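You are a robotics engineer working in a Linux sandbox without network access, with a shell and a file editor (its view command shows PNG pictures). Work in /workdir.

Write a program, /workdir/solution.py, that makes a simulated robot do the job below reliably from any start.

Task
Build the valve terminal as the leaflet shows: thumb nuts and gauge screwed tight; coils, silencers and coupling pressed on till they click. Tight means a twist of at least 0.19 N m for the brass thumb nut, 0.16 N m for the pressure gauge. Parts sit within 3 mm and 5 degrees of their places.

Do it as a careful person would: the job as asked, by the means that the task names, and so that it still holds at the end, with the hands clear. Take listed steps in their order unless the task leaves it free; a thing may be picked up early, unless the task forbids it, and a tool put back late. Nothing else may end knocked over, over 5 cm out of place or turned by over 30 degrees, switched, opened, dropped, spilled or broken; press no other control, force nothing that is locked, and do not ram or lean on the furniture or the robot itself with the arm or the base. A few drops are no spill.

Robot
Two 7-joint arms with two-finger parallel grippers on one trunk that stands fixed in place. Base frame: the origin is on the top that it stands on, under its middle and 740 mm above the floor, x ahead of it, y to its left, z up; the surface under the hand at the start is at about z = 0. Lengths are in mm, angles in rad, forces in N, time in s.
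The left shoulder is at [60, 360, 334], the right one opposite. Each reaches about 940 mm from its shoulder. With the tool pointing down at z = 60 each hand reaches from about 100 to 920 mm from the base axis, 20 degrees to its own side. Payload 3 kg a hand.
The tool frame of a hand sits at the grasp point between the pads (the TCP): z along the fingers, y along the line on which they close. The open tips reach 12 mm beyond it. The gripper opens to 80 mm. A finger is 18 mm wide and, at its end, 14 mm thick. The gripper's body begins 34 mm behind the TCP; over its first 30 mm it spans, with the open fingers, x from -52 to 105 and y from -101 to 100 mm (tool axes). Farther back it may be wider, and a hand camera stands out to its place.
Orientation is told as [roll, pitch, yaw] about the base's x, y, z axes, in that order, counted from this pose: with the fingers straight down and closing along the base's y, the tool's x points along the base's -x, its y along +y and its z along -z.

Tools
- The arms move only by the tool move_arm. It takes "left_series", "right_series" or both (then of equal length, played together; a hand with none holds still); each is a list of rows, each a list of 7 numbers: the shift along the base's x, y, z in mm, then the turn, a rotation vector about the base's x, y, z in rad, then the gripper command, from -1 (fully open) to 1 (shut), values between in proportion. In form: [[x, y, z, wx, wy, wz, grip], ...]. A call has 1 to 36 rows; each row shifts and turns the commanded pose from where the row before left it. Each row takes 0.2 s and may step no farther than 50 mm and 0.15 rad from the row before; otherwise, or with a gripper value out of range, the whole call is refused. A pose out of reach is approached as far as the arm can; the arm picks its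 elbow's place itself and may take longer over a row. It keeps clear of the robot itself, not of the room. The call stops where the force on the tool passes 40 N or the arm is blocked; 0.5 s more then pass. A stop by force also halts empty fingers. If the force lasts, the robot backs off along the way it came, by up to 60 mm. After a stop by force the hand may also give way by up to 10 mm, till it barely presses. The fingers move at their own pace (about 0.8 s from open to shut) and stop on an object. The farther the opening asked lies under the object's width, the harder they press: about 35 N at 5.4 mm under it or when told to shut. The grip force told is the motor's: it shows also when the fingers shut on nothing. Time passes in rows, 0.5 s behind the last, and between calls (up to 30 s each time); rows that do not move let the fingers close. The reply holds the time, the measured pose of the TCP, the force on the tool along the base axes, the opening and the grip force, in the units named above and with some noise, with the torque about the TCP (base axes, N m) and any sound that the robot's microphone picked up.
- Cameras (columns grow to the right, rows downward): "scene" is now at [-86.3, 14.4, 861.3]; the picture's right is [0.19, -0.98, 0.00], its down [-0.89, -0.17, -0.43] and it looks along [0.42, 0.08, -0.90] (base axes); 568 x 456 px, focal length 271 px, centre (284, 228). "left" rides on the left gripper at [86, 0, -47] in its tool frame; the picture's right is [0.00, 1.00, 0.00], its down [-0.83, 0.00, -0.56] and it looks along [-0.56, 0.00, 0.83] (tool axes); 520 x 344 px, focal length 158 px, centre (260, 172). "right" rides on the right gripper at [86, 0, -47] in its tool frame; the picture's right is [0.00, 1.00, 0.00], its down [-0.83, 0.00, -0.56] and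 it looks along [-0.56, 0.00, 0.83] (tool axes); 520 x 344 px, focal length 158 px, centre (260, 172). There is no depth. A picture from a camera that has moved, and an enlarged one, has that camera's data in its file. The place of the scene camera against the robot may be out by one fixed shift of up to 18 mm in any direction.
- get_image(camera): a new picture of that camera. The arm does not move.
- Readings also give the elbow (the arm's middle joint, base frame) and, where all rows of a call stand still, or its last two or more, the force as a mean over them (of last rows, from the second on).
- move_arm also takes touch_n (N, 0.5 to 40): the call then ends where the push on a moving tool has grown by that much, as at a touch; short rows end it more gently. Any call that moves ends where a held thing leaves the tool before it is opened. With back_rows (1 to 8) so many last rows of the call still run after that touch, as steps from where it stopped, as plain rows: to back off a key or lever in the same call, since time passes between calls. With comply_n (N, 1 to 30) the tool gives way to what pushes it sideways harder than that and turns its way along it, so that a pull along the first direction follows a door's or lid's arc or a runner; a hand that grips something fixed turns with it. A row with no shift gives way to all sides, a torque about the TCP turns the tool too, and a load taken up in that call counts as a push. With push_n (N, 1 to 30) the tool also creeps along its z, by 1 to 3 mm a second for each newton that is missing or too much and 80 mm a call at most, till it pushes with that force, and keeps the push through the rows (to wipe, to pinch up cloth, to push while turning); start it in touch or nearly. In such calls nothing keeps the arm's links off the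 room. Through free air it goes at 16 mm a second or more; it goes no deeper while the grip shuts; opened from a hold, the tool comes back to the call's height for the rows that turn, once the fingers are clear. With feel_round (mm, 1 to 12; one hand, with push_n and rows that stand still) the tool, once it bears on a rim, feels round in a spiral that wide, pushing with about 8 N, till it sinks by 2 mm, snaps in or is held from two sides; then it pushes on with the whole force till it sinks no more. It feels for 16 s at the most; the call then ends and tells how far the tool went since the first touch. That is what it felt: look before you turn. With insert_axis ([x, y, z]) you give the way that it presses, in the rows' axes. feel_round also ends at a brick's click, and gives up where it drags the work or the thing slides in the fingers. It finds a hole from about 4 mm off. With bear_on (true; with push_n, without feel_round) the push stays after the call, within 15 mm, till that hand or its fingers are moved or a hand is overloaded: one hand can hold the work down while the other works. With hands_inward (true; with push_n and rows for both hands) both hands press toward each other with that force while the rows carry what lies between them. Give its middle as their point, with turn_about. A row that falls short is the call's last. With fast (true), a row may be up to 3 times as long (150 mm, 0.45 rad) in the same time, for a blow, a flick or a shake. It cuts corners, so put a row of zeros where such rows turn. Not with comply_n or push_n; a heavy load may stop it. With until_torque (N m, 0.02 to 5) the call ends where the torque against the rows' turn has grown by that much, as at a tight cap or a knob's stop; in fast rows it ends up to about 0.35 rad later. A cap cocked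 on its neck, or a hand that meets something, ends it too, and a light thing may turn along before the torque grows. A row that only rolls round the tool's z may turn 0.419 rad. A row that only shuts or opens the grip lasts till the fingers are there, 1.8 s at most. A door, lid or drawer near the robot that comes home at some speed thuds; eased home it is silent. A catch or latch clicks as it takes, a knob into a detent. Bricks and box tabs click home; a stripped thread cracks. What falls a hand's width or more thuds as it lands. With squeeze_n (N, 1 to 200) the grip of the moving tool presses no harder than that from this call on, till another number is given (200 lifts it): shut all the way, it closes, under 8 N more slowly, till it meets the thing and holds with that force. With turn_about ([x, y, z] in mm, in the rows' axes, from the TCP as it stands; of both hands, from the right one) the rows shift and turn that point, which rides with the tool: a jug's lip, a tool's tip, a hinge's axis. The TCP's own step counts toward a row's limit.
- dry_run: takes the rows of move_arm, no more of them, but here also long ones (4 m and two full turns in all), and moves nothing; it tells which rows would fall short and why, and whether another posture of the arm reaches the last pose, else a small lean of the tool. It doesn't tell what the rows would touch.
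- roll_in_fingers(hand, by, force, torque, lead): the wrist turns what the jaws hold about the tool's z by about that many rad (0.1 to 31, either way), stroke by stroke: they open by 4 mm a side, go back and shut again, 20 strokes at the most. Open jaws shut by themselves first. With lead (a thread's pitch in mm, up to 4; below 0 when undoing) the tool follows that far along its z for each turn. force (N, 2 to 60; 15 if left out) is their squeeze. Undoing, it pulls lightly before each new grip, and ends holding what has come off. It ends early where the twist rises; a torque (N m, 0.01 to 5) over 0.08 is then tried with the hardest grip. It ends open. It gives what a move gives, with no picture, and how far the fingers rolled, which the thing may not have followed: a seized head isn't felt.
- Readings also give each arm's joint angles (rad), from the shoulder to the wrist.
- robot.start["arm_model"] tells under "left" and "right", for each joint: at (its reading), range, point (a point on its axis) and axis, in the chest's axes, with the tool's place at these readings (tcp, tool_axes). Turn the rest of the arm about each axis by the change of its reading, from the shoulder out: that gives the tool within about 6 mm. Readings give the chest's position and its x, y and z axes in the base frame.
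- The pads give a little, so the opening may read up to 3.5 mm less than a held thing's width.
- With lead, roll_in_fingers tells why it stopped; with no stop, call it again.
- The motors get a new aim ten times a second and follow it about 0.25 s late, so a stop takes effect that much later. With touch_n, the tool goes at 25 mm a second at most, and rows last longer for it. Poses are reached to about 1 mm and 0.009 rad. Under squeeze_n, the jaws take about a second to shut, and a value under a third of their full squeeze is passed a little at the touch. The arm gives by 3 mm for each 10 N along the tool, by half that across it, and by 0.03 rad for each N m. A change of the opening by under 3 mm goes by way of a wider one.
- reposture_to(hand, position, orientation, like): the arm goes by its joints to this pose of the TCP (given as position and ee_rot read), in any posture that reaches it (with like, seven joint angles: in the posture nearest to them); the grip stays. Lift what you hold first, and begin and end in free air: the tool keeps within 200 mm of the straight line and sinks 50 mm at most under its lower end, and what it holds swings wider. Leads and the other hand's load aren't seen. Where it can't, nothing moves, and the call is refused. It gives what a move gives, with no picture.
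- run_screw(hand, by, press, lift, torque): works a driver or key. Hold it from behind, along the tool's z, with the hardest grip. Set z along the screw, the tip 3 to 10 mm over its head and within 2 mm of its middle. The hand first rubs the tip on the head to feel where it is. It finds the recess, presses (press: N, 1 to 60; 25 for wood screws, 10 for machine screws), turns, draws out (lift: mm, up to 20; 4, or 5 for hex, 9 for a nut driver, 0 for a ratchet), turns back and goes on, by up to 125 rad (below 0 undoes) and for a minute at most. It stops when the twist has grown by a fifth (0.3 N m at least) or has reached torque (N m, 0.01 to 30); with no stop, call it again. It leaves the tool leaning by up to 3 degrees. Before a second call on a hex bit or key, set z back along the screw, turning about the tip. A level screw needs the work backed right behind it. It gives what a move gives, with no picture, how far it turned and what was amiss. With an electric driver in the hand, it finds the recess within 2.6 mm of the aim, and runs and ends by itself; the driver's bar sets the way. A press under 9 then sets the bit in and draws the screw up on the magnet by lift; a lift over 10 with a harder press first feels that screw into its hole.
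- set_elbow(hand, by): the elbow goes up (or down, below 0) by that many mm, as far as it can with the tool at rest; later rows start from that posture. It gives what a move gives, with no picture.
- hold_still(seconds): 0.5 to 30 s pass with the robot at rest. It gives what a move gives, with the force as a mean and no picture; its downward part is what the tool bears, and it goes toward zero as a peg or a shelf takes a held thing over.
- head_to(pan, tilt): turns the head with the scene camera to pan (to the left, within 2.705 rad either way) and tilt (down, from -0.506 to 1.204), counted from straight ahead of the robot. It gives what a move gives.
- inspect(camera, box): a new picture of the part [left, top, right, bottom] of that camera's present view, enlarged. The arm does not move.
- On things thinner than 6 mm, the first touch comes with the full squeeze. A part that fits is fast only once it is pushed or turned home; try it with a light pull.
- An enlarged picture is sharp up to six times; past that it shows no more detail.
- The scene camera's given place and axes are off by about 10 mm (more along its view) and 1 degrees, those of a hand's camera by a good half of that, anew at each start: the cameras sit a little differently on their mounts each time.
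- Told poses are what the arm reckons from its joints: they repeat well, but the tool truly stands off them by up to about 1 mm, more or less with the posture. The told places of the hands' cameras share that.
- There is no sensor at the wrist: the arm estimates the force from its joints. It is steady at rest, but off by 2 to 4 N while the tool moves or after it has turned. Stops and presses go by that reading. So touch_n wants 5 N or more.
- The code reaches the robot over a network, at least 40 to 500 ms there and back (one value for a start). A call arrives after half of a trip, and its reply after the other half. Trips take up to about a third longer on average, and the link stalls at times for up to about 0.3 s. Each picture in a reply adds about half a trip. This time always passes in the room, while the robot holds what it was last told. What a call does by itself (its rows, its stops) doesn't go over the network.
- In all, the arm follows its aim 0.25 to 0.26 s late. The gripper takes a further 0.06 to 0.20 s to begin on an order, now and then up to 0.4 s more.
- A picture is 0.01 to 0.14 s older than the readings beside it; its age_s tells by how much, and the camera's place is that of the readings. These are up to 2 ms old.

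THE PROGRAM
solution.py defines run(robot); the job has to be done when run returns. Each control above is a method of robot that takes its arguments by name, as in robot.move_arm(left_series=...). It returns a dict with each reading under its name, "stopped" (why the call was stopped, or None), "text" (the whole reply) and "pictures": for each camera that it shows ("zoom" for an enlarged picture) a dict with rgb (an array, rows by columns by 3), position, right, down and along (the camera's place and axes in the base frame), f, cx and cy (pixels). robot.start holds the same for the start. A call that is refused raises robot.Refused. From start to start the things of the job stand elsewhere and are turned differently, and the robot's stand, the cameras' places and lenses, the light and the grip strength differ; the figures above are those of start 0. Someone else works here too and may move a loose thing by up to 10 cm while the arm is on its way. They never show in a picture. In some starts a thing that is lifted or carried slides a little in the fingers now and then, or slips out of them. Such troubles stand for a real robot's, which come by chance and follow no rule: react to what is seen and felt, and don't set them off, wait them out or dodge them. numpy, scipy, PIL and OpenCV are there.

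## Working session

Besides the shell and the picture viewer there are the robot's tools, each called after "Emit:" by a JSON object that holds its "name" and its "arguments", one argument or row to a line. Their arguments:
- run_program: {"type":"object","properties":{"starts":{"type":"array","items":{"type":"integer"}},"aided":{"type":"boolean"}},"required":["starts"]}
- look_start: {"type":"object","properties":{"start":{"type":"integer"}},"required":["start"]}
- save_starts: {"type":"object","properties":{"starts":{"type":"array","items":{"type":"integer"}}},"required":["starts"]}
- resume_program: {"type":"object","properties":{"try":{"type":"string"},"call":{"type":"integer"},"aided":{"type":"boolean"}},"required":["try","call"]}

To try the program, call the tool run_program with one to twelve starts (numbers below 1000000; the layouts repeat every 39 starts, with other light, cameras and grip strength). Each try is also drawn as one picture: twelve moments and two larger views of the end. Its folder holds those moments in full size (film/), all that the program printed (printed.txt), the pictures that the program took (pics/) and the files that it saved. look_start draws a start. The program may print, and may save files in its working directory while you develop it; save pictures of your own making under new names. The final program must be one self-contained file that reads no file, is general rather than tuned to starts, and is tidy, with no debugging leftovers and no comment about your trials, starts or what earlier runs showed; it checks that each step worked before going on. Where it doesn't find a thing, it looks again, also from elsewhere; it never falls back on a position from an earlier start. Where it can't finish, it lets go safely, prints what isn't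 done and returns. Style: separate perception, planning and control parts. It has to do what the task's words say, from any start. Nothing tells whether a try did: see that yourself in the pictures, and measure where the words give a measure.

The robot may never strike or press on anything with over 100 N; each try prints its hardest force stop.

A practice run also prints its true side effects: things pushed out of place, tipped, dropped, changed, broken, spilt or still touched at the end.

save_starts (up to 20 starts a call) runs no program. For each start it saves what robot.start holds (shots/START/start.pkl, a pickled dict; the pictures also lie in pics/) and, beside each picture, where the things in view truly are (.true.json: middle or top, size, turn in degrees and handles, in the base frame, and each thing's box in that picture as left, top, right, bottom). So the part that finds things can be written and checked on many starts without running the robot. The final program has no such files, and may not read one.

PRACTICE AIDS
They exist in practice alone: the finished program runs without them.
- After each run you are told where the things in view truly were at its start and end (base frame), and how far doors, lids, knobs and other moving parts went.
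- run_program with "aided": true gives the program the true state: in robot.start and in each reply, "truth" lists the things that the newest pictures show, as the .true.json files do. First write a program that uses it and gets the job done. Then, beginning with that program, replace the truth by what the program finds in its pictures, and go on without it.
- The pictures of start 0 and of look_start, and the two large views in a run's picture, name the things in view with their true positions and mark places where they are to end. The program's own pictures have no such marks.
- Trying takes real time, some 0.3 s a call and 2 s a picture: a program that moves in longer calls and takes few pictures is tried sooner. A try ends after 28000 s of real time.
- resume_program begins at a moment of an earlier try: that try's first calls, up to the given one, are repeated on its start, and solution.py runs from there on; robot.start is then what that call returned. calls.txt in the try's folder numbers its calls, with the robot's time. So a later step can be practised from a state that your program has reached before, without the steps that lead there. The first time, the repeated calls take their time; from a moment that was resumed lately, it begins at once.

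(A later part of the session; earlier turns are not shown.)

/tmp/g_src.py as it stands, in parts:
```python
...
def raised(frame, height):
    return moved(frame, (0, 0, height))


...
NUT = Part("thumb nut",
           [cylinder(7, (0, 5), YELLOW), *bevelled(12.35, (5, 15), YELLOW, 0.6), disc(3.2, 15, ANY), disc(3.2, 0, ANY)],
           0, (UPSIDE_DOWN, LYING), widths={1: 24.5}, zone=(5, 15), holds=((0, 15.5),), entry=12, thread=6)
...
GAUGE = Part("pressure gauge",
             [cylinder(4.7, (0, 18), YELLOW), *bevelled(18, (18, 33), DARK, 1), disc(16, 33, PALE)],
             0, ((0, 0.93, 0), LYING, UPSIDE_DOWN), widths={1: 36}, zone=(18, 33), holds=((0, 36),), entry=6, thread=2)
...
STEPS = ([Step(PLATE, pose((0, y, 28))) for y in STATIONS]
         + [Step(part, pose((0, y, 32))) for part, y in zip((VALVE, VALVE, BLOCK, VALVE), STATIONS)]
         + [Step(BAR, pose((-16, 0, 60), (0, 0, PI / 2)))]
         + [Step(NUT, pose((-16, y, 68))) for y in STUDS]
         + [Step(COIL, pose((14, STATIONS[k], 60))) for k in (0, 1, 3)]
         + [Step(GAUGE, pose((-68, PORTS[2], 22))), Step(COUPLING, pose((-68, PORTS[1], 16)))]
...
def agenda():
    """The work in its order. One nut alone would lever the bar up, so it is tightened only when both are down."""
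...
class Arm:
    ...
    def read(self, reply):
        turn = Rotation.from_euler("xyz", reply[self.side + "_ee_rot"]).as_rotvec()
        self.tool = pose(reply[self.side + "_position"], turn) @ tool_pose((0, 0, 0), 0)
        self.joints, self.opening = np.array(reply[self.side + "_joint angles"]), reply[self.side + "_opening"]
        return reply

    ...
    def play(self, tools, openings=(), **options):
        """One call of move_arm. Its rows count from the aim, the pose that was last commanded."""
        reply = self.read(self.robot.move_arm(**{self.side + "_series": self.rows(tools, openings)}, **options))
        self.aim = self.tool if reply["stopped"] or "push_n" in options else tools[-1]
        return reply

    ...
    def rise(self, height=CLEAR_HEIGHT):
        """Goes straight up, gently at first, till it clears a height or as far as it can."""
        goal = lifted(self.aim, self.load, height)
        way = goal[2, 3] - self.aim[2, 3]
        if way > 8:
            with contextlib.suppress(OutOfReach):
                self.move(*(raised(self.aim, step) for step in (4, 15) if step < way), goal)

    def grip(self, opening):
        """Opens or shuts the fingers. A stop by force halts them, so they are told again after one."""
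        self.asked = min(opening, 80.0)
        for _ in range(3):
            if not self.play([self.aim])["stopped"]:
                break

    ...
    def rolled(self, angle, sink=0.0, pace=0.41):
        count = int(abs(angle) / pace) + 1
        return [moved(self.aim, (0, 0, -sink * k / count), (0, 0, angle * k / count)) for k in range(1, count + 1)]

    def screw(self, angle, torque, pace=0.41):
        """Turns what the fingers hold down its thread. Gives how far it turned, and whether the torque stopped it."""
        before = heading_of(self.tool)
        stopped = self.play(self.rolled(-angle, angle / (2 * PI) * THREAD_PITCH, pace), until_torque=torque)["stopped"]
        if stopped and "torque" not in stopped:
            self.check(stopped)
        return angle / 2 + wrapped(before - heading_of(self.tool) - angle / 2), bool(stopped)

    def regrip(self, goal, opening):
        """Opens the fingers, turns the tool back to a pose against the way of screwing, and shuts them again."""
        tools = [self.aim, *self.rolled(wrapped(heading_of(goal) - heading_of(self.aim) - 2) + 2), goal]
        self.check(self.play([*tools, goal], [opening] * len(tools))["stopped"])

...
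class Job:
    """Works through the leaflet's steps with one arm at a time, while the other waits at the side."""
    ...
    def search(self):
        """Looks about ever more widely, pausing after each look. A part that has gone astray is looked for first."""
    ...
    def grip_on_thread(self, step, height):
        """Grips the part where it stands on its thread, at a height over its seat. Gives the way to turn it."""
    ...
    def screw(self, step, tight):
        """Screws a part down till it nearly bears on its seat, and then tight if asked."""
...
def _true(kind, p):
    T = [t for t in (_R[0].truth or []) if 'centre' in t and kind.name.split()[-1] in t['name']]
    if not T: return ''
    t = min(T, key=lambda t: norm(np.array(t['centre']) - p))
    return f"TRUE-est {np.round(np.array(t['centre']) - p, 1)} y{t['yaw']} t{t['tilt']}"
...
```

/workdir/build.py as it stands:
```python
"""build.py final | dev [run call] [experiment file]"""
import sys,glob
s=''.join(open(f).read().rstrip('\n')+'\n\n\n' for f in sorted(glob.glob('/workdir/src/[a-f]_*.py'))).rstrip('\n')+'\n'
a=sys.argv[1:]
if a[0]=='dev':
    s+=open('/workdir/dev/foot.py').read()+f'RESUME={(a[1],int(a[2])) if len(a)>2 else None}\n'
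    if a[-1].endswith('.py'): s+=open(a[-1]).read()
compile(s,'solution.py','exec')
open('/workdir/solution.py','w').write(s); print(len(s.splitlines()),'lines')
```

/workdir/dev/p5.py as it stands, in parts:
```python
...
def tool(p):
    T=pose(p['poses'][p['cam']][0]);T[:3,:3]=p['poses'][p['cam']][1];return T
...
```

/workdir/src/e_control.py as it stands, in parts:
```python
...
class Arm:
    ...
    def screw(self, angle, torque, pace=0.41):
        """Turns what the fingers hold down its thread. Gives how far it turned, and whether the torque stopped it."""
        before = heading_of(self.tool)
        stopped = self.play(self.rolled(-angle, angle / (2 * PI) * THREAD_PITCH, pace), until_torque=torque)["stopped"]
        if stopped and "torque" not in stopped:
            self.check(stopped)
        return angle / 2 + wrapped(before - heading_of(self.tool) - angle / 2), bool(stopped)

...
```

```bash
cd /workdir; sed -n '500,600p' runs/028_start41/out.txt | grep -v "inspect\|dry ok\|reposture" | sed 's/; the commanded.*//; s/stopped in row \([0-9]*\) ([a-z]* hand): the/ST\1/; s/ q \[[^]]*\]//; s/until_torque/ut/' | cut -c1-150 | head -88
```

```text
  #391 t718  {left: 1} [337.8, -105.2, 103.9] [0.009, 0.002, 0.632] F [-2.4, -0.4, -0.9] T -0.45 o 32.6 q 
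  #392 t719  {left: 4, touch_n: 8} [337.9, -105.6, 89.0] [0.009, 0.002, 0.632] F [-0.6, 1.2, 0.3] T 0.07 o 32.6 q 
  #393 t720  {left: 1, touch_n: 8} [338.8, -105.1, 88.0] [0.002, 0.005, 0.637] F [0.0, 0.5, -0.4] T -0.04 o 32.6 q 
  #394 t722  {left: 1, touch_n: 8} [338.6, -104.7, 89.8] [0.007, 0.013, 0.628] F [-0.3, 0.3, -0.4] T 0.02 o 32.6 q 
  #395 t723  {left: 1, touch_n: 8} [337.5, -105.7, 89.6] [0.002, 0.005, 0.628] F [0.1, -0.3, 0.1] T 0.04 o 32.6 q 
  #396 t724  {left: 1} [338.9, -107.3, 90.2] [-0.003, 0.005, 0.628] F [2.7, -5.3, -0.7] T -0.24 o 23.8 q 
  #397 t726  {left: 11, ut: 0.45} [338.9, -107.0, 90.1] [-0.003, -0.002, -0.194] F [1.0, -0.3, 2.5] T 0.57 o 23.8 ST3 torque grew by the amount asked
  #398 t729  {left: 6} [339.1, -107.2, 90.4] [-0.005, 0.0, 0.627] F [4.1, -4.5, 1.4] T 0.1 o 23.5 q 
  #399 t731  {left: 11, ut: 0.45} [339.0, -107.0, 90.3] [-0.002, -0.003, -0.328] F [-0.1, -0.1, 0.9] T 0.59 o 23.5 ST3 torque grew by the amount asked
  #400 t734  {left: 6} [339.2, -107.1, 89.4] [-0.005, -0.004, 0.625] F [2.2, -4.8, -1.5] T -0.04 o 24.0 q 
  #401 t735  {left: 11, ut: 0.45} [339.3, -107.2, 89.4] [-0.004, -0.003, -0.131] F [0.3, 1.1, 1.6] T 0.43 o 24.0 ST3 torque grew by the amount asked
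  #402 t738  {left: 5} [339.3, -107.1, 89.6] [-0.007, -0.004, 0.625] F [1.8, -2.8, -0.6] T 0.04 o 23.5 q 
  #403 t740  {left: 21, ut: 0.33} [339.4, -107.1, 89.5] [-0.007, -0.002, 0.326] F [1.4, 0.2, 1.3] T 0.37 o 23.5 ST4 torque grew by the amount asked
  #404 t743  {left: 4} [339.4, -106.9, 84.3] [-0.004, 0.007, 0.628] F [3.2, -2.4, 0.6] T 0.3 o 24.0 q 
  #405 t747  {left: 21, ut: 0.33} [339.5, -107.2, 84.1] [-0.003, -0.002, -0.508] F [1.3, -1.5, 0.7] T 0.25 o 24.0 ST13 torque grew by the amount asked
  #406 t750  {left: 6} [339.6, -106.7, 84.3] [-0.005, 0.002, 0.632] F [2.3, -1.7, 2.0] T -0.18 o 23.5 q 
  #407 t755  {left: 21, ut: 0.33} [339.7, -107.2, 84.0] [-0.004, -0.004, -0.307] F [0.6, -2.4, 0.9] T 0.48 o 23.5 ST11 torque grew by the amount asked
  #408 t758  {left: 6} [339.7, -106.7, 84.1] [-0.005, -0.002, 0.63] F [0.4, -3.8, -0.3] T -0.05 o 24.0 q 
  #409 t760  {left: 21, ut: 0.33} [339.8, -107.0, 83.9] [-0.004, -0.002, 0.182] F [2.0, 0.7, -0.5] T 0.31 o 23.8 ST6 torque grew by the amount asked
  #410 t763  {left: 5} [339.6, -106.7, 84.1] [-0.007, 0.0, 0.625] F [3.6, -2.6, -2.4] T 0.09 o 24.0 q 
  #411 t766  {left: 21, ut: 0.33} [339.7, -107.2, 83.8] [-0.004, -0.002, -0.234] F [1.1, -2.4, 2.1] T 0.37 o 24.0 ST10 torque grew by the amount asked
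  #412 t770  {left: 6} [339.5, -106.8, 83.8] [-0.005, 0.002, 0.634] F [3.5, -3.8, 1.3] T 0.11 o 23.5 q 
  #413 t775  {left: 21, ut: 0.32} [339.5, -107.3, 83.9] [0.0, -0.002, -0.571] F [-1.2, 0.3, 1.1] T 0.26 o 23.5 ST14 torque grew by the amount asked
  #414 t778  {left: 6} [339.5, -107.0, 84.0] [-0.002, 0.002, 0.627] F [1.2, -3.7, -0.9] T -0.21 o 24.0 q 
  #415 t782  {left: 21, ut: 0.3} [339.6, -107.2, 83.9] [-0.004, 0.0, -0.088] F [1.0, -0.1, 1.5] T 0.52 o 24.0 ST9 torque grew by the amount asked
  #416 t785  {left: 5} [339.6, -106.9, 83.8] [-0.005, 0.0, 0.632] F [1.9, -2.7, 0.8] T 0.16 o 23.5 q 
  #417 t788  {left: 21, ut: 0.29} [339.7, -107.2, 83.6] [-0.002, -0.005, -0.185] F [0.9, -0.1, 1.3] T 0.31 o 23.5 ST10 torque grew by the amount asked
  #418 t791  {left: 5} [339.5, -106.9, 84.3] [-0.004, -0.005, 0.628] F [1.4, -1.8, 0.9] T -0.01 o 24.0 q 
  #419 t795  {left: 21, ut: 0.27} [339.6, -107.3, 84.2] [-0.002, -0.003, -0.363] F [1.3, -0.8, 2.0] T 0.17 o 24.0 ST11 torque grew by the amount asked
  #420 t798  {left: 6} [339.6, -106.9, 84.0] [-0.003, -0.002, 0.632] F [1.5, -3.6, 1.2] T 0.0 o 24.0 q 
  #421 t800  {left: 21, ut: 0.26} [339.7, -107.1, 84.0] [-0.003, 0.0, 0.159] F [0.9, -1.0, -0.8] T 0.17 o 24.0 ST6 torque grew by the amount asked
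  #422 t803  {left: 5} [339.5, -107.0, 83.9] [-0.007, 0.001, 0.628] F [2.8, -3.5, -1.6] T -0.04 o 23.8 q 
  #423 t806  {left: 21, ut: 0.25} [339.5, -107.1, 83.9] [-0.006, -0.002, 0.07] F [1.7, 0.9, 2.4] T 0.18 o 23.8 ST7 torque grew by the amount asked
  #424 t809  {left: 5} [339.4, -107.0, 83.8] [-0.008, 0.0, 0.628] F [2.7, -3.2, 1.5] T 0.06 o 23.8 q 
  #425 t810  {left: 1} [338.6, -106.0, 83.7] [0.003, 0.002, 0.628] F [0.0, 0.7, 1.7] T -0.02 o 32.6 q 
  #426 t812  {left: 3} [338.5, -105.8, 114.2] [0.003, 0.002, 0.628] F [-0.5, 0.8, 1.1] T 0.05 o 32.6 q 
fit_seated: nut(338.6,-105.7,68.0 y-0.0 t0.0 m1.00) -> nut(338.6,-106.3,72.1 y-0.0 t0.1 m0.96) TRUE-est [ 0.4 -2.3  3.5] y-44.0 t0 
trying again: the thumb nut stays 4.1 mm over its seat
  #428 t814  {left: 1} [338.5, -105.8, 113.9] [0.003, 0.002, 0.628] F [-0.6, 1.0, 1.3] T 0.06 o 32.6 q 
stroke: left [338.6,-105.7,83.5 h-2 l0] o32.5 a4.2 c2.7 
  #430 t816  {left: 5} [338.3, -105.9, 113.9] [0.004, 0.002, -0.051] F [2.1, 0.6, 1.9] T 0.23 o 32.6 q 
  #431 t818  {left: 1} [338.4, -106.0, 103.6] [0.001, 0.002, -0.047] F [1.5, 1.0, 2.1] T 0.18 o 32.6 q 
  #432 t819  {left: 4, touch_n: 8} [338.6, -106.0, 87.3] [0.003, 0.002, -0.047] F [0.3, -1.1, -1.3] T 0.14 o 32.6 q 
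  #433 t820  {left: 1, touch_n: 8} [338.6, -105.9, 87.5] [0.002, 0.002, -0.038] F [0.2, -0.1, 0.0] T 0.0 o 32.6 q 
  #434 t822  {left: 1} [338.6, -106.9, 87.8] [0.0, 0.0, -0.038] F [0.0, -3.0, 0.3] T -0.04 o 23.5 q 
  #435 t824  {left: 11, ut: 0.45} [339.5, -106.4, 87.7] [-0.002, 0.002, -1.731] F [1.4, -0.9, 2.0] T 0.59 o 23.5 ST5 torque grew by the amount asked
  #436 t828  {left: 8} [338.7, -107.1, 87.8] [-0.004, -0.002, -0.04] F [-1.1, -4.0, 0.5] T -0.09 o 23.5 q 
  #437 t830  {left: 11, ut: 0.45} [339.2, -106.6, 87.6] [-0.002, -0.003, -1.531] F [1.2, 0.1, 1.7] T 0.69 o 23.5 ST5 torque grew by the amount asked
  #438 t833  {left: 7} [338.3, -107.1, 87.2] [-0.009, -0.002, -0.045] F [1.3, -2.9, -1.0] T -0.03 o 23.5 q 
  #439 t835  {left: 11, ut: 0.45} [338.9, -106.4, 87.0] [-0.005, -0.005, -1.133] F [-0.9, -2.0, 1.1] T 0.51 o 23.5 ST4 torque grew by the amount asked
  #440 t838  {left: 6} [338.1, -106.9, 86.9] [0.0, -0.002, -0.044] F [-3.0, -2.6, 0.9] T -0.04 o 23.5 q 
  #441 t840  {left: 11, ut: 0.45} [338.6, -106.4, 86.9] [-0.002, 0.0, -0.991] F [0.8, -1.1, -0.4] T 0.56 o 23.5 ST4 torque grew by the amount asked
  #442 t843  {left: 6} [338.4, -107.1, 87.1] [-0.005, 0.002, -0.042] F [-0.6, -4.2, -1.9] T 0.04 o 23.5 q 
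  #443 t844  {left: 11, ut: 0.45} [338.6, -106.4, 87.2] [-0.002, -0.002, -0.834] F [1.9, -1.7, 2.1] T 0.46 o 23.5 ST3 torque grew by the amount asked
  #444 t847  {left: 5} [338.8, -107.1, 86.6] [-0.004, 0.0, -0.047] F [0.6, -4.9, 2.1] T 0.21 o 24.0 q 
  #445 t851  {left: 21, ut: 0.33} [339.0, -106.8, 86.5] [0.0, 0.0, -1.044] F [1.0, -1.7, 0.8] T 0.32 o 24.0 ST11 torque grew by the amount asked
  #446 t854  {left: 6} [338.1, -107.0, 83.5] [-0.003, 0.002, -0.038] F [-0.6, -3.0, -0.1] T -0.06 o 24.0 q 
  #447 t858  {left: 21, ut: 0.33} [338.6, -106.6, 83.3] [-0.005, -0.002, -0.829] F [2.4, 0.2, 0.5] T 0.36 o 24.0 ST9 torque grew by the amount asked
  #448 t861  {left: 5} [338.7, -107.1, 84.1] [-0.007, 0.001, -0.037] F [0.5, -3.8, -0.3] T -0.19 o 23.8 q 
  #449 t862  {left: 21, ut: 0.33} [338.7, -107.1, 84.2] [-0.003, 0.002, -0.145] F [-0.6, -0.7, 0.6] T 0.17 o 23.8 ST3 torque grew by the amount asked
  #450 t865  {left: 4} [338.8, -107.1, 84.2] [-0.005, 0.002, -0.04] F [-0.3, -5.0, 0.1] T 0.07 o 23.8 q 
  #451 t868  {left: 21, ut: 0.33} [338.9, -107.0, 84.1] [0.0, 0.0, -0.634] F [0.1, 0.0, -0.3] T 0.26 o 23.5 ST8 torque grew by the amount asked
  #452 t871  {left: 5} [338.9, -107.1, 83.9] [-0.004, 0.0, -0.044] F [0.3, -2.9, 0.6] T 0.03 o 23.8 q 
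  #453 t873  {left: 1} [338.9, -107.1, 83.9] [-0.004, 0.0, -0.044] F [-0.3, 1.1, 0.5] T 0.04 o 32.6 q 
  #454 t874  {left: 3} [338.5, -105.2, 113.7] [-0.002, 0.0, -0.044] F [-0.5, 1.0, -0.4] T 0.17 o 32.6 q 
fit_seated: nut(338.6,-105.7,68.0 y-0.0 t0.0 m1.00) -> nut(338.3,-105.9,70.9 y-0.0 t0.0 m0.94) TRUE-est [ 0.4 -2.3  2.5] y-172.0 t0 
trying again: the thumb nut stays 2.9 mm over its seat
  #456 t876  {left: 1} [338.7, -105.6, 114.1] [-0.004, 0.0, -0.044] F [-0.5, 1.1, -0.3] T 0.12 o 32.6 q 
stroke: right [339.6,-107.0,83.5 h-155 l0] o32.5 a4.4 c3.1 
  #468 t907  {right: 1} [340.3, -106.9, 113.3] [-0.008, -0.002, -2.716] F [-1.1, -0.1, -0.1] T 0.14 o 32.6 q 
  #469 t908  {right: 1} [340.2, -107.6, 102.1] [-0.008, -0.002, -2.716] F [0.5, -0.9, 1.5] T 0.1 o 32.6 q 
  #470 t910  {right: 4, touch_n: 8} [340.3, -107.8, 86.3] [-0.008, -0.002, -2.716] F [-2.3, 0.4, -1.8] T -0.05 o 32.6 q 
  #471 t911  {right: 1, touch_n: 8} [340.3, -106.4, 86.1] [-0.003, -0.014, -2.716] F [0.8, -0.5, 0.8] T 0.0 o 32.6 q 
  #472 t912  {right: 1, touch_n: 8} [339.2, -106.2, 85.5] [0.0, -0.005, -2.705] F [2.4, -0.2, 1.1] T 0.05 o 32.6 q 
  #473 t914  {right: 1, touch_n: 8} [339.3, -107.6, 86.6] [0.0, -0.003, -2.707] F [-2.1, 1.1, -0.8] T -0.11 o 32.6 q 
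  #474 t915  {right: 1} [339.4, -107.9, 86.4] [-0.004, -0.014, -2.707] F [-1.5, -0.4, -1.5] T -0.12 o 23.5 q 
  #475 t918  {right: 11, ut: 0.45} [338.7, -107.7, 85.6] [-0.005, -0.007, -0.834] F [-1.1, 0.4, 2.6] T -0.14 o 23.5
  #476 t923  {right: 14} [340.6, -107.2, 85.4] [0.0, -0.003, -2.714] F [1.0, -0.3, 1.4] T -0.1 o 24.0
  #477 t926  {right: 11, ut: 0.45} [338.1, -106.9, 84.9] [-0.001, 0.0, -0.829] F [-6.2, 0.3, 1.7] T -0.07 o 24.0
  #478 t931  {right: 14} [340.4, -107.3, 84.0] [-0.005, -0.007, -2.712] F [0.1, -1.9, -0.5] T 0.13 o 23.5
  #479 t935  {right: 11, ut: 0.45} [337.9, -106.9, 83.5] [-0.007, -0.005, -0.833] F [-5.5, 1.0, 2.5] T -0.22 o 23.5
  #480 t939  {right: 14} [340.1, -107.7, 83.7] [-0.004, 0.0, -2.712] F [0.0, 0.4, -0.4] T -0.08 o 23.8
  #481 t942  {right: 8, ut: 0.45} [338.1, -109.0, 83.3] [-0.003, 0.002, 0.62] F [-3.0, -7.1, 5.6] T -0.17 o 23.8 q 
  #482 t946  {right: 11} [340.1, -107.7, 83.8] [-0.005, -0.003, -2.712] F [1.9, -3.6, 1.5] T -0.1 o 23.5
  #483 t952  {right: 21, ut: 0.33} [339.2, -108.9, 83.6] [-0.004, 0.0, 1.946] F [-0.5, 0.2, 1.7] T -0.15 o 23.5 ST18 torque grew by the amount asked
  #484 t956  {right: 7} [339.8, -107.6, 83.2] [0.005, -0.003, -2.704] F [1.1, -2.8, -0.3] T 0.05 o 23.5 q 
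  #485 t957  {right: 21, ut: 0.33} [340.0, -107.6, 83.2] [0.004, -0.003, -2.758] F [-0.6, 0.5, 0.2] T -0.1 o 23.5 ST2 torque grew by the amount asked
```

```bash
cd /workdir; cat > dev/t66.py <<'E'
import re,glob,sys,numpy as np
for f in sorted(glob.glob('/workdir/runs/%s*/out.txt'%sys.argv[1])):
    prev=None; cur=None; out=[]
    for l in open(f):
        if l.startswith('== '):
            cur=[l.split()[3][0]] if l.startswith('== screw') else None
            if cur: out.append(cur)
        m=re.match(r'  #\d+ t\d+ +(\S+ )?\{(.*?)\} \[.*?\] \[(.*?)\] F \[.*?\] T (\S+)',l)
        if m and cur is not None:
            y=float(m.group(3).split(',')[2]); 
            u=re.search(r'until_torque: ([\d.]+)',m.group(2))
            if u and float(u.group(1))<0.44:
                t=(prev-y+1)%(2*np.pi)-1
                cur.append(f"{t:.2f}{'' if 'grew' in l else '!'}")
            prev=y
    print(f.split('/')[-2][4:],' | '.join(' '.join(c[:1]+c[1:][-5:]) for c in out if len(c)>1))
E
python dev/t66.py 02[58]; grep "^== " runs/028_start41/out.txt | tail -12
```

```text
start39 
start45 t 1.80 0.28 0.30 | t 1.99! 1.99! 0.07 0.06 | t 0.29 0.27 | p 2.00! 2.00! 1.99! 0.04 0.14
start47 t 1.99! 1.99! 0.29 0.30 | t 1.98! 1.99! 2.00! 0.01 0.02 | t 0.28 0.32 | p 2.00! 2.00! 2.00! 0.04 0.03
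start50 t 1.93 0.37 0.38 | t 1.99! 1.99! 0.40 0.02 | t 0.37 0.94 0.37 0.38 | p 2.01! 2.01! 1.99! 0.04 0.01
start55 
start56 
start58 
start82 
start83 t 1.65 0.09 0.17 | t 1.92 2.00 0.21 0.47 | t 0.15 0.14 | p 2.00! 1.62 1.61 0.04 0.04
start88 
start92 t 1.38 0.07 0.18 | t 2.00! 0.80 0.10 0.54 | t 0.34 0.36 | p 2.00! 2.00! 1.96 0.06 0.09
start93 t 0.94! 0.71 0.07 0.11 | t 1.15 0.15 0.14 | t 0.08 0.13 | p 2.00! 1.90 2.00! 0.04 0.05
start39 t 1.88 0.06 0.28 | t 2.00! 0.26 1.33 0.03 0.18 | t 0.31 0.31 | p 0.63 1.57 0.49 0.30
start40 
start41 t 0.11 0.59 1.63 0.05 0.06 | t 2.00! 1.38 0.37 0.49 | t 0.08 0.09 | p 0.44 0.54
start42 t 1.40 0.32 0.20 | t 1.16 1.18 0.84 0.34 0.11 | t 0.25 0.21 | p 1.97! 1.96! 1.95! 0.07 0.07
start46 t 1.99! 0.17 0.26 | t 2.01! 0.50 0.21 | t 0.24 0.24 | p 2.00! 2.00! 1.92 0.09 0.03
start48 t 0.49 1.60 2.00! 0.05 0.07 | t 2.00! 2.00! 2.00! 0.25 0.29 | t 0.04 0.04 | p 0.48 2.00! 1.79 0.02 0.02
start55 
start56 
start58 t 1.33 0.53 0.18 | t 1.48 0.21 0.33 | t 0.11 0.73 0.20 0.19 | p 1.39 0.29 1.07 0.42 0.26
start82 
start88 t 1.31 0.75 0.21 0.22 | t 2.00! 2.00! 0.03 0.03 | t 0.28 0.18 | p 2.00! 2.00! 1.99! 0.05 0.14
start93 t 1.27 0.32 0.25 | t 2.00! 0.47 0.19 | t 0.41 0.45 | p 0.75 2.00! 0.73 0.49 0.22
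== screw 11 thumb nut call 388 t711
== screw 11 thumb nut call 491 t966
== screw 11 thumb nut call 507 t1009
== put_on 11 valve coil call 521 t1030
== put_on 12 valve coil call 543 t1067
== put_on 13 valve coil call 572 t1141
== put_on 14 pressure gauge call 599 t1193
== screw 15 pressure gauge call 619 t1223
== put_on 15 hose coupling call 652 t1295
== put_on 16 silencer call 672 t1331
== put_on 17 silencer call 695 t1365
== withdraw 18  call 717 t1400
```

```bash
cd /workdir; cat > dev/x8.py <<'E'
def experiment(robot):
    J=Job(robot)
    def T(arm,s=1.0):
        r=robot.hold_still(seconds=s); return r[arm.side+'_wrist_torque'][2]
    def yaw(arm,kind,p):
        robot.inspect(camera=arm.side,box=[160,110,360,300]); return _true(kind,p)
    step=J.agenda[0][1]
    stroke=J.grip_on_thread(step,2); arm=J.arm
    arm.grip(stroke.opening)
    print('X still',[T(arm,.5) for _ in range(5)],[T(arm,2) for _ in range(4)])
    for d in (-1,1):
        out=[]
        for k in range(5):
            r=arm.play(arm.rolled(d*.4,pace=.1)); out.append((r[arm.side+'_wrist_torque'][2],T(arm)))
        print('X free',d,out)
    arm.grip(0); h=2
    for k in range(13):
        a=1.5 if k<9 else .3
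        r=arm.play(arm.rolled(-a,a/6.28*(h>0),.1)); h=max(h-a/6.28,0)
        t0=r[arm.side+'_wrist_torque'][2]; t1=T(arm); t1b=T(arm); arm.grip(stroke.opening); t2=T(arm)
        print('X gauge',k,t0,t1,t1b,t2,f'diff {t1-t2:.2f}',yaw(arm,GAUGE,arm.tool[:3,3]))
        arm.regrip(raised(stroke.tool,h),stroke.opening)
    arm.grip(stroke.opening); arm.rise()
    for step in STEPS[9:11]:
        stroke=J.grip_on_thread(step,0); arm=J.arm
        for k in range(4):
            t=T(arm)
            r=arm.play(arm.rolled(-(.05,.1,.2,.5)[k],0,.1))
            t0=r[arm.side+'_wrist_torque'][2]; t1=T(arm); t1b=T(arm); arm.grip(stroke.opening); t2=T(arm)
            print('X nut',k,t,'|',t0,t1,t1b,t2,f'diff {t1-t2:.2f}',yaw(arm,NUT,arm.tool[:3,3]))
            arm.regrip(stroke.tool,stroke.opening)
        arm.grip(stroke.opening); arm.rise()
E
python build.py dev 028_start41 619 dev/x8.py
```

```text
2325 lines
```

Emit:
{"name": "resume_program", "arguments": {
  "try": "028_start41",
  "call": 619,
  "aided": true
}}

```text
start 41: the program ran to its end; ended at 1623 s after 222 calls; force stops 2, the hardest at 40 N; side effects: none; picture: runs/029_start41/film.png
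truly, at the start (base frame, mm): seal plate middle [280.0, 198.0, 12.0], turned -90.0 degrees; solenoid valve middle [368.0, 211.0, 26.0], turned 25.0 degrees; seal plate middle [280.0, 260.0, 12.0], turned -84.0 degrees; solenoid valve middle [559.0, 295.0, 26.0], turned 149.0 degrees; seal plate middle [276.0, 317.0, 12.0], turned -91.0 degrees; blanking block middle [538.0, 183.0, 14.0], turned 168.0 degrees; seal plate middle [275.0, 360.0, 12.0], turned -87.0 degrees; solenoid valve middle [401.0, 436.0, 26.0], turned 11.0 degrees; clamp bar middle [174.0, -146.0, 4.0], turned -100.0 degrees; brass thumb nut middle [390.0, -204.0, 8.0], turned -140.0 degrees; brass thumb nut middle [438.0, 75.0, 8.0], turned 157.0 degrees; valve coil middle [217.0, 206.0, 14.0], turned 83.0 degrees; valve coil middle [462.0, 217.0, 14.0], turned -156.0 degrees; valve coil middle [457.0, 353.0, 14.0], turned -29.0 degrees; pressure gauge middle [221.0, -160.0, 17.0], turned 72.0 degrees; silencer middle [303.0, -311.0, 23.0], turned -36.0 degrees
truly, at the end (base frame, mm): seal plate middle [355.0, -66.0, 30.0], turned -90.0 degrees; solenoid valve middle [355.0, 66.0, 57.0], turned -90.0 degrees; seal plate middle [355.0, 66.0, 30.0], turned 90.0 degrees; solenoid valve middle [355.0, -66.0, 57.0], turned -90.0 degrees; seal plate middle [355.0, 22.0, 30.0], turned -90.0 degrees; blanking block middle [355.0, -22.0, 46.0], turned 90.0 degrees; seal plate middle [355.0, -22.0, 30.0], turned 89.0 degrees; solenoid valve middle [355.0, 22.0, 57.0], turned -90.0 degrees; clamp bar middle [339.0, -1.0, 64.0], turned -90.0 degrees; brass thumb nut middle [339.0, 108.0, 75.0], turned 85.0 degrees; brass thumb nut middle [339.0, -108.0, 75.0], turned -113.0 degrees; valve coil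 middle [369.0, -66.0, 74.0], turned 38.0 degrees; valve coil middle [369.0, 66.0, 74.0], turned 144.0 degrees; valve coil middle [369.0, 22.0, 74.0], turned -73.0 degrees; pressure gauge middle [287.0, -30.0, 40.0], turned 39.0 degrees; silencer middle [303.0, -311.0, 23.0], turned -36.0 degrees
```

```bash
cd /workdir; grep "^X\|^stroke\|heard\|Error" runs/029*/out.txt | cut -c1-200
```

```text
stroke: left [286.6,-27.7,58.0 h36 l0] o41.0 a4.4 c0.3 
X still [-0.14, -0.15, -0.15, -0.14, -0.12] [-0.08, -0.1, -0.12, -0.12]
X free -1 [(0.01, 0.03), (0.23, 0.19), (0.39, 0.36), (0.56, 0.54), (0.64, 0.66)]
X free 1 [(0.33, 0.32), (0.48, 0.42), (0.11, 0.15), (0.12, 0.16), (-0.07, 0.01)]
X gauge 0 0.45 0.41 0.41 0.48 diff -0.07 TRUE-est [ -0.1  -0.9 -20. ] y39.0 t0
X gauge 1 0.28 0.23 0.25 0.27 diff -0.04 TRUE-est [  0.5  -2.8 -18.9] y39.0 t0
X gauge 2 0.3 0.34 0.33 0.28 diff 0.06 TRUE-est [  0.5  -2.5 -18.4] y39.0 t0
X gauge 3 0.33 0.39 0.42 0.43 diff -0.04 TRUE-est [  0.7  -2.8 -18.2] y39.0 t0
X gauge 4 0.47 0.51 0.54 0.54 diff -0.03 TRUE-est [  0.9  -2.4 -18.1] y39.0 t0
X gauge 5 0.38 0.41 0.4 0.4 diff 0.01 TRUE-est [  0.6  -2.5 -18.3] y39.0 t0
X gauge 6 0.43 0.42 0.39 0.36 diff 0.06 TRUE-est [  0.8  -2.6 -17.9] y39.0 t0
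X gauge 7 0.54 0.52 0.53 0.51 diff 0.01 TRUE-est [  0.8  -2.7 -17.9] y39.0 t0
X gauge 8 0.46 0.39 0.37 0.34 diff 0.05 TRUE-est [  0.7  -2.7 -17.4] y39.0 t0
X gauge 9 0.14 0.09 0.08 0.04 diff 0.05 TRUE-est [  0.7  -2.7 -17.6] y39.0 t0
X gauge 10 0.04 0.04 0.06 0.04 diff 0.00 TRUE-est [  0.7  -2.6 -17.5] y39.0 t0
X gauge 11 -0.04 -0.04 -0.05 -0.02 diff -0.02 TRUE-est [  0.3  -2.6 -17.2] y39.0 t0
X gauge 12 0.05 0.03 0.07 0.07 diff -0.04 TRUE-est [  0.7  -2.6 -17.7] y39.0 t0
stroke: left [338.6,110.3,83.5 h47 l0] o32.5 a4.4 c2.1 
X nut 0 0.06 | 0.17 0.18 0.09 0.19 diff -0.01 TRUE-est [-0.6 -1.8 -8.3] y85.0 t0
X nut 1 0.07 | -0.01 0.05 0.07 0.11 diff -0.06 TRUE-est [ 1.2 -2.7 -7.8] y85.0 t0
X nut 2 0.35 | 0.08 0.05 0.07 0.07 diff -0.02 TRUE-est [ 0.2 -2.4 -8. ] y85.0 t0
X nut 3 0.0 | 0.21 0.31 0.35 0.37 diff -0.06 TRUE-est [ 0.6 -2.4 -8.3] y85.0 t0
stroke: right [339.6,-107.0,83.5 h-155 l0] o32.5 a4.4 c3.1 
X nut 0 0.02 | 0.27 0.04 -0.07 -0.1 diff 0.14 TRUE-est [-0.8 -0.2 -7.9] y-113.0 t0
X nut 1 0.0 | -0.09 -0.12 -0.13 -0.09 diff -0.03 TRUE-est [-0.5 -1.5 -7.9] y-113.0 t0
X nut 2 -0.12 | -0.01 -0.03 -0.07 -0.06 diff 0.03 TRUE-est [-0.3 -1.5 -8.1] y-113.0 t0
X nut 3 -0.03 | -0.07 0.0 0.01 0.04 diff -0.04 TRUE-est [-0.4 -1.2 -7.8] y-113.0 t0
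```

```bash
cd /workdir; cat > dev/x8.py <<'E'
def experiment(robot):
    J=Job(robot)
    def T(arm,s=0.5):
        r=robot.hold_still(seconds=s); return r[arm.side+'_wrist_torque'][2]
    def yaw(arm,kind,p):
        robot.inspect(camera=arm.side,box=[160,110,360,300]); return _true(kind,p)
    step=J.agenda[0][1]
    stroke=J.grip_on_thread(step,2); arm=J.arm
    h=2
    for k in range(14):
        a=(3.6,3.6,3.6,.5,.5,.3,.3,.3,.3,.3,.05,.1,.2,.4)[k]
        t=T(arm)
        r=arm.play(arm.rolled(-a,a/6.28*(h>0),.1 if a<1 else .4)); h=max(h-a/6.28,0)
        t0=r[arm.side+'_wrist_torque'][2]; t1=T(arm); t1b=T(arm); arm.grip(stroke.opening); t2=T(arm)
        print('X gauge',k,a,t,'|',t0,t1,t1b,t2,f'diff {t0-t2:.2f}',yaw(arm,GAUGE,arm.tool[:3,3]))
        arm.asked=0; arm.regrip(raised(stroke.tool,h),stroke.opening)
    arm.grip(stroke.opening); arm.rise()
    for step in STEPS[9:11]:
        stroke=J.grip_on_thread(step,0); arm=J.arm
        for k in range(6):
            t=T(arm); a=(.05,.1,.2,.5,.4,.8)[k]
            r=arm.play(arm.rolled(-a,0,.1 if k<4 else .41))
            t0=r[arm.side+'_wrist_torque'][2]; t1=T(arm); t1b=T(arm); arm.grip(stroke.opening); t2=T(arm)
            print('X nut',k,a,t,'|',t0,t1,t1b,t2,f'diff {t0-t2:.2f}',yaw(arm,NUT,arm.tool[:3,3]))
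            arm.asked=0; arm.regrip(stroke.tool,stroke.opening)
        arm.grip(stroke.opening); arm.rise()
E
python build.py dev 028_start41 619 dev/x8.py
```

```text
2319 lines
```

Emit:
{"name": "resume_program", "arguments": {
  "try": "028_start41",
  "call": 619,
  "aided": true
}}

```text
start 41: the program ran to its end; ended at 1606 s after 240 calls; force stops 0; side effects: none; picture: runs/030_start41/film.png
truly, at the start (base frame, mm): seal plate middle [280.0, 198.0, 12.0], turned -90.0 degrees; solenoid valve middle [368.0, 211.0, 26.0], turned 25.0 degrees; seal plate middle [280.0, 260.0, 12.0], turned -84.0 degrees; solenoid valve middle [559.0, 295.0, 26.0], turned 149.0 degrees; seal plate middle [276.0, 317.0, 12.0], turned -91.0 degrees; blanking block middle [538.0, 183.0, 14.0], turned 168.0 degrees; seal plate middle [275.0, 360.0, 12.0], turned -87.0 degrees; solenoid valve middle [401.0, 436.0, 26.0], turned 11.0 degrees; clamp bar middle [174.0, -146.0, 4.0], turned -100.0 degrees; brass thumb nut middle [390.0, -204.0, 8.0], turned -140.0 degrees; brass thumb nut middle [438.0, 75.0, 8.0], turned 157.0 degrees; valve coil middle [217.0, 206.0, 14.0], turned 83.0 degrees; valve coil middle [462.0, 217.0, 14.0], turned -156.0 degrees; valve coil middle [457.0, 353.0, 14.0], turned -29.0 degrees; pressure gauge middle [221.0, -160.0, 17.0], turned 72.0 degrees; silencer middle [303.0, -311.0, 23.0], turned -36.0 degrees
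truly, at the end (base frame, mm): seal plate middle [355.0, -66.0, 30.0], turned -90.0 degrees; solenoid valve middle [355.0, 66.0, 57.0], turned -90.0 degrees; seal plate middle [355.0, 66.0, 30.0], turned 90.0 degrees; solenoid valve middle [355.0, -66.0, 57.0], turned -90.0 degrees; seal plate middle [355.0, 22.0, 30.0], turned -90.0 degrees; blanking block middle [355.0, -22.0, 46.0], turned 90.0 degrees; seal plate middle [355.0, -22.0, 30.0], turned 89.0 degrees; solenoid valve middle [355.0, 22.0, 57.0], turned -90.0 degrees; clamp bar middle [339.0, -1.0, 64.0], turned -90.0 degrees; brass thumb nut middle [339.0, 108.0, 75.0], turned 80.0 degrees; brass thumb nut middle [339.0, -108.0, 75.0], turned -113.0 degrees; valve coil middle [369.0, -66.0, 74.0], turned 38.0 degrees; valve coil middle [369.0, 66.0, 74.0], turned 144.0 degrees; valve coil middle [369.0, 22.0, 74.0], turned -73.0 degrees; pressure gauge middle [287.0, -30.0, 38.0], turned 42.0 degrees; silencer middle [303.0, -311.0, 23.0], turned -36.0 degrees
```

```bash
cd /workdir; grep "^X\|^stroke\|heard\|Error" runs/030*/out.txt | cut -c1-200
```

```text
stroke: left [286.6,-27.7,58.0 h36 l0] o41.0 a4.4 c0.3 
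X gauge 0 3.6 -0.23 | 0.7 0.76 0.82 0.83 diff -0.13 TRUE-est [  0.1  -0.9 -18.1] y-81.0 t0
X gauge 1 3.6 -0.32 | 0.77 0.89 0.78 0.77 diff 0.00 TRUE-est [  0.1  -0.7 -20.1] y74.0 t0
X gauge 2 3.6 0.02 | 0.8 0.8 0.85 0.91 diff -0.11 TRUE-est [ -0.3  -0.7 -19.5] y-131.0 t0
X gauge 3 0.5 -0.13 | 0.16 0.17 0.18 0.2 diff -0.04 TRUE-est [ -0.4  -0.9 -18.9] y-159.0 t0
X gauge 4 0.5 -0.05 | -0.01 -0.08 -0.06 -0.03 diff 0.02 TRUE-est [ -0.3  -0.8 -19.2] y172.0 t0
X gauge 5 0.3 -0.2 | -0.07 -0.07 -0.06 -0.1 diff 0.03 TRUE-est [ -0.4  -1.1 -18.8] y154.0 t0
X gauge 6 0.3 -0.17 | 0.07 0.13 0.11 -0.03 diff 0.10 TRUE-est [ -0.2  -1.  -19.3] y137.0 t0
X gauge 7 0.3 -0.19 | -0.15 -0.07 -0.18 -0.31 diff 0.16 TRUE-est [ -0.5  -1.  -18.6] y120.0 t0
X gauge 8 0.3 -0.11 | 0.04 0.07 0.07 0.06 diff -0.02 TRUE-est [ -0.2  -1.  -20. ] y103.0 t0
X gauge 9 0.3 -0.19 | 0.07 0.07 0.07 0.06 diff 0.01 TRUE-est [  0.6  -2.1 -18.9] y85.0 t0
X gauge 10 0.05 -0.07 | 0.05 0.08 0.09 0.08 diff -0.03 TRUE-est [ -0.7  -1.4 -19.6] y82.0 t0
X gauge 11 0.1 -0.1 | -0.19 -0.18 -0.19 -0.09 diff -0.10 TRUE-est [  0.7  -2.3 -19.7] y76.0 t0
X gauge 12 0.2 -0.31 | -0.13 -0.17 -0.2 -0.22 diff 0.09 TRUE-est [ -0.3  -1.  -20.1] y65.0 t0
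X gauge 13 0.4 0.04 | -0.02 -0.03 -0.01 -0.02 diff 0.00 TRUE-est [ -0.3  -0.9 -20.4] y42.0 t0
stroke: left [338.6,110.3,83.5 h47 l0] o32.5 a4.4 c2.1 
X nut 0 0.05 0.04 | 0.21 0.15 -0.01 0.08 diff 0.13 TRUE-est [-0.6 -1.5 -8.2] y85.0 t0
X nut 1 0.1 0.09 | 0.38 0.28 0.13 0.15 diff 0.23 TRUE-est [-0.9 -1.7 -7.7] y85.0 t0
X nut 2 0.2 0.16 | 0.48 0.31 0.42 0.28 diff 0.20 TRUE-est [-0.9 -1.5 -8.4] y83.0 t0
X nut 3 0.5 0.14 | 0.5 0.38 0.33 0.22 diff 0.28 TRUE-est [-0.6 -1.  -8.4] y80.0 t0
X nut 4 0.4 0.27 | 0.43 0.37 0.36 0.29 diff 0.14 TRUE-est [-1.  -1.3 -8.6] y80.0 t0
X nut 5 0.8 0.12 | 0.78 0.81 0.72 0.41 diff 0.37 TRUE-est [ 0.  -0.9 -8.5] y80.0 t0
stroke: right [339.6,-107.0,83.5 h-155 l0] o32.5 a4.4 c3.1 
X nut 0 0.05 -0.07 | 0.2 -0.12 0.02 0.05 diff 0.15 TRUE-est [-0.9 -0.5 -8.8] y-113.0 t0
X nut 1 0.1 -0.23 | 0.39 0.11 0.17 -0.09 diff 0.48 TRUE-est [-0.9 -0.5 -8.7] y-113.0 t0
X nut 2 0.2 -0.3 | 0.24 0.09 0.2 -0.01 diff 0.25 TRUE-est [-1.1 -0.4 -8.5] y-113.0 t0
X nut 3 0.5 -0.22 | -0.03 -0.15 -0.24 -0.09 diff 0.06 TRUE-est [-0.8 -0.9 -8.4] y-113.0 t0
X nut 4 0.4 -0.1 | -0.11 -0.15 -0.25 -0.12 diff 0.01 TRUE-est [-1.  -0.7 -8.1] y-113.0 t0
X nut 5 0.8 -0.16 | 0.05 -0.14 -0.08 -0.15 diff 0.20 TRUE-est [-0.2 -1.  -8.5] y-113.0 t0
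```

```bash
cd /workdir; cat > dev/x8.py <<'E'
def experiment(robot):
    J=Job(robot)
    def yaw(arm,kind):
        robot.inspect(camera=arm.side,box=[160,110,360,300]); return _true(kind,arm.tool[:3,3])[-12:]
    def probes(arm,stroke,th,n=6,h=0):
        out=[]
        for k in range(n):
            t,s=arm.screw(.19,th,.1); out.append(f"{t:.2f}{'S' if s else '-'}"); arm.regrip(raised(stroke.tool,h),stroke.opening)
        return ' '.join(out)
    step=J.agenda[0][1]
    stroke=J.grip_on_thread(step,2); arm=J.arm; h=2
    print('X force',robot.hold_still(seconds=.5)[arm.side+'_gripper_force'],yaw(arm,GAUGE))
    print('X loose',probes(arm,stroke,.21,14,2),yaw(arm,GAUGE))
    for k in range(5):
        a=3.6
        r=arm.play(arm.rolled(-a,min(a/6.28,h),.41 if k<3 else .2)); h=max(h-a/6.28,0)
        print('X gauge',k,yaw(arm,GAUGE))
        arm.regrip(raised(stroke.tool,h),stroke.opening)
    print('X tight',probes(arm,stroke,.21,8),yaw(arm,GAUGE))
    r=arm.read(robot.roll_in_fingers(hand=arm.side,by=4,force=60,torque=5)); arm.aim=arm.tool
    print('X roll',[l for l in r['text'].split('\n') if not l.startswith(('left','right','chest','head p','time'))],yaw(arm,GAUGE))
    arm.grip(stroke.opening); arm.rise()
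    for step in STEPS[9:11]:
        stroke=J.grip_on_thread(step,0); arm=J.arm
        print('X force',robot.hold_still(seconds=.5)[arm.side+'_gripper_force'],yaw(arm,NUT))
        print('X tight',probes(arm,stroke,.24,8),yaw(arm,NUT))
        for pace in (.1,.2,.41,.41):
            r=arm.play(arm.rolled(-3.5,0,pace)); print('X nut',pace,yaw(arm,NUT)); arm.regrip(stroke.tool,stroke.opening)
        r=arm.read(robot.roll_in_fingers(hand=arm.side,by=4,force=60,torque=5)); arm.aim=arm.tool
        print('X roll',[l for l in r['text'].split('\n') if not l.startswith(('left','right','chest','head p','time'))],yaw(arm,NUT))
        arm.grip(stroke.opening); arm.rise()
E
python build.py dev 028_start41 619 dev/x8.py
```

```text
2324 lines
```

Emit:
{"name": "resume_program", "arguments": {
  "try": "028_start41",
  "call": 619,
  "aided": true
}}

```text
start 41: the program ran to its end; ended at 1595 s after 166 calls; force stops 3, the hardest at 40 N; side effects: none; picture: runs/031_start41/film.png
truly, at the start (base frame, mm): seal plate middle [280.0, 198.0, 12.0], turned -90.0 degrees; solenoid valve middle [368.0, 211.0, 26.0], turned 25.0 degrees; seal plate middle [280.0, 260.0, 12.0], turned -84.0 degrees; solenoid valve middle [559.0, 295.0, 26.0], turned 149.0 degrees; seal plate middle [276.0, 317.0, 12.0], turned -91.0 degrees; blanking block middle [538.0, 183.0, 14.0], turned 168.0 degrees; seal plate middle [275.0, 360.0, 12.0], turned -87.0 degrees; solenoid valve middle [401.0, 436.0, 26.0], turned 11.0 degrees; clamp bar middle [174.0, -146.0, 4.0], turned -100.0 degrees; brass thumb nut middle [390.0, -204.0, 8.0], turned -140.0 degrees; brass thumb nut middle [438.0, 75.0, 8.0], turned 157.0 degrees; valve coil middle [217.0, 206.0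, 14.0], turned 83.0 degrees; valve coil middle [462.0, 217.0, 14.0], turned -156.0 degrees; valve coil middle [457.0, 353.0, 14.0], turned -29.0 degrees; pressure gauge middle [221.0, -160.0, 17.0], turned 72.0 degrees; silencer middle [303.0, -311.0, 23.0], turned -36.0 degrees
truly, at the end (base frame, mm): seal plate middle [355.0, -66.0, 30.0], turned -90.0 degrees; solenoid valve middle [355.0, 66.0, 57.0], turned -90.0 degrees; seal plate middle [355.0, 66.0, 30.0], turned 90.0 degrees; solenoid valve middle [355.0, -66.0, 57.0], turned -90.0 degrees; seal plate middle [355.0, 22.0, 30.0], turned -90.0 degrees; blanking block middle [355.0, -22.0, 46.0], turned 90.0 degrees; seal plate middle [355.0, -22.0, 30.0], turned 89.0 degrees; solenoid valve middle [355.0, 22.0, 57.0], turned -90.0 degrees; clamp bar middle [339.0, -1.0, 64.0], turned -90.0 degrees; brass thumb nut middle [339.0, 108.0, 75.0], turned 80.0 degrees; brass thumb nut middle [339.0, -108.0, 75.0], turned -114.0 degrees; valve coil middle [369.0, -66.0, 74.0], turned 38.0 degrees; valve coil middle [369.0, 66.0, 74.0], turned 144.0 degrees; valve coil middle [369.0, 22.0, 74.0], turned -73.0 degrees; pressure gauge middle [287.0, -30.0, 38.0], turned 125.0 degrees; silencer middle [303.0, -311.0, 23.0], turned -36.0 degrees
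```

```bash
cd /workdir; grep "^X\|^stroke\|heard\|Error" runs/031*/out.txt | cut -c1-400
```

```text
stroke: left [286.6,-27.7,58.0 h36 l0] o41.0 a4.4 c0.3 
X force 42.7 7] y125.0 t0
X loose 0.17S 0.19- 0.19- 0.18- 0.18- 0.19- 0.18- 0.19- 0.19S 0.19- 0.19- 0.18S 0.19S 0.19- 4] y-25.0 t0
X gauge 0 9] y128.0 t0
X gauge 1 5] y-78.0 t0
X gauge 2 .3] y75.0 t0
X gauge 3 ] y-131.0 t0
X gauge 4 4] y125.0 t0
X tight 0.01S 0.03S 0.02S 0.03S 0.03S 0.01S 0.02S 0.01S 8] y128.0 t0
X roll ['stops so far: 2, the hardest at 40 N', 'fingers rolled: 3.997', 'strokes: 2'] 5] y125.0 t0
stroke: left [338.6,110.3,83.5 h47 l0] o32.5 a4.4 c2.1 
X force 43.2 .5] y85.0 t0
X tight 0.10S 0.07S 0.07S 0.10S 0.09S 0.08S 0.06S 0.05S . ] y90.0 t0
X nut 0.1 .1] y80.0 t0
X nut 0.2 .2] y80.0 t0
X nut 0.41 .7] y80.0 t0
X nut 0.41 .2] y80.0 t0
X roll ['stops so far: 4, the hardest at 40 N', 'fingers rolled: 3.997', 'strokes: 2'] .1] y80.0 t0
stroke: right [339.6,-107.0,83.5 h-155 l0] o32.5 a4.4 c3.1 
X force 43.4 ] y-113.0 t0
X tight 0.05S 0.06S 0.05S 0.05S 0.04S 0.06S 0.06S 0.05S ] y-113.0 t0
X nut 0.1 ] y-113.0 t0
X nut 0.2 ] y-114.0 t0
X nut 0.41 ] y-114.0 t0
X nut 0.41 ] y-114.0 t0
X roll ['stops so far: 5, the hardest at 40 N', 'fingers rolled: 3.997', 'strokes: 2'] ] y-114.0 t0
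```

```bash
cd /workdir; cat > dev/t67.py <<'E'
import re,glob,sys,numpy as np
for f in sorted(glob.glob('/workdir/runs/%s*/out.txt'%sys.argv[1])):
    prev=None; out=[]; cur=None; y0=None
    for l in open(f):
        if l.startswith('== '):
            cur=[l.split()[3][0],0,y0,None,0] if l.startswith('== screw') else None
            if cur: out.append(cur)
        m=re.match(r'fit_seated: (nut|gauge).* y(\S+) t\d+ *$',l)
        if m:
            y0=float(m.group(2))
            if cur: cur[3]=y0
        m=re.match(r'stroke.* a(\S+)',l)
        if m and cur: cur[4]=m.group(1)
        m=re.match(r'  #\d+ t\d+ +(\S+ )?\{(.*?)\} \[.*?\] \[(.*?)\] F \[.*?\] T (\S+)',l)
        if m and cur is not None:
            y=float(m.group(3).split(',')[2]); 
            if 'until_torque' in l: cur[1]+=(prev-y+1)%(2*np.pi)-1
            prev=y
    if len(out)==5: print(f.split('/')[-2][4:],' | '.join(f'{c[0]} {c[1]:.1f} a{c[4]} {c[2]:.0f}>{c[3]:.0f}' for c in out))
E
python dev/t67.py 02[58]
```

```text
start45 t 35.8 a4.4 27>135 | t 38.2 a4.4 -15>-6 | t 4.1 a4.4 -6>-71 | t 0.6 a4.4 -71>-6 | p 18.9 a4.4 -138>-137
start47 t 35.8 a4.4 -117>-10 | t 40.4 a4.4 133>145 | t 6.0 a4.4 145>144 | t 0.6 a4.4 144>145 | p 18.7 a4.4 89>94
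start50 t 35.8 a4.4 16>114 | t 38.5 a4.4 -51>-39 | t 4.4 a4.4 -39>-91 | t 2.1 a4.4 -91>-39 | p 18.7 a4.4 162>168
start83 t 35.8 a4.4 35>154 | t 37.7 a4.4 -17>2 | t 4.6 a4.4 2>-51 | t 0.3 a4.4 -51>2 | p 18.7 a4.4 142>149
start92 t 35.8 a4.4 -14>96 | t 37.5 a4.4 136>160 | t 3.4 a4.4 160>-100 | t 0.7 a4.4 -100>160 | p 18.8 a4.3 -112>-106
start93 t 35.8 a4.4 -121>-14 | t 37.6 a4.4 -135>-109 | t 1.4 a4.4 -109>-98 | t 0.2 a4.0 -98>-110 | p 18.7 a4.4 22>32
start39 t 35.8 a4.4 -77>34 | t 38.0 a4.4 164>-174 | t 3.8 a4.4 -174>-157 | t 0.6 a4.4 -157>-174 | p 13.7 a4.4 174>109
start41 t 35.8 a4.4 -175>-72 | t 37.4 a4.4 -137>-114 | t 4.2 a4.4 -114>85 | t 0.2 a4.4 85>-114 | p 11.7 a4.4 125>176
start42 t 35.8 a4.4 -109>-6 | t 37.7 a4.4 -70>-62 | t 3.6 a4.4 -62>-177 | t 0.5 a4.4 -177>-62 | p 18.7 a2.0 158>167
start46 t 35.8 a4.4 141>-82 | t 38.2 a4.4 71>88 | t 2.7 a4.4 88>130 | t 0.5 a4.4 130>88 | p 18.7 a4.4 -43>-37
start48 t 35.8 a4.4 64>178 | t 42.0 a4.4 -143>-129 | t 6.5 a4.4 -129>-30 | t 0.1 a4.4 -30>-129 | p 19.0 a4.4 37>42
start58 t 35.8 a4.4 153>-99 | t 37.9 a4.4 -146>-129 | t 2.0 a4.4 -129>144 | t 1.2 a4.4 144>-129 | p 18.8 a4.3 66>71
start88 t 35.8 a4.4 -34>73 | t 38.3 a4.4 -103>-91 | t 4.1 a4.4 -91>-135 | t 0.5 a4.4 -135>-91 | p 18.9 a4.4 147>149
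start93 t 35.8 a4.4 135>-117 | t 37.6 a2.0 168>-167 | t 2.6 a4.4 -167>94 | t 0.9 a2.0 94>-167 | p 18.9 a4.4 22>23
```

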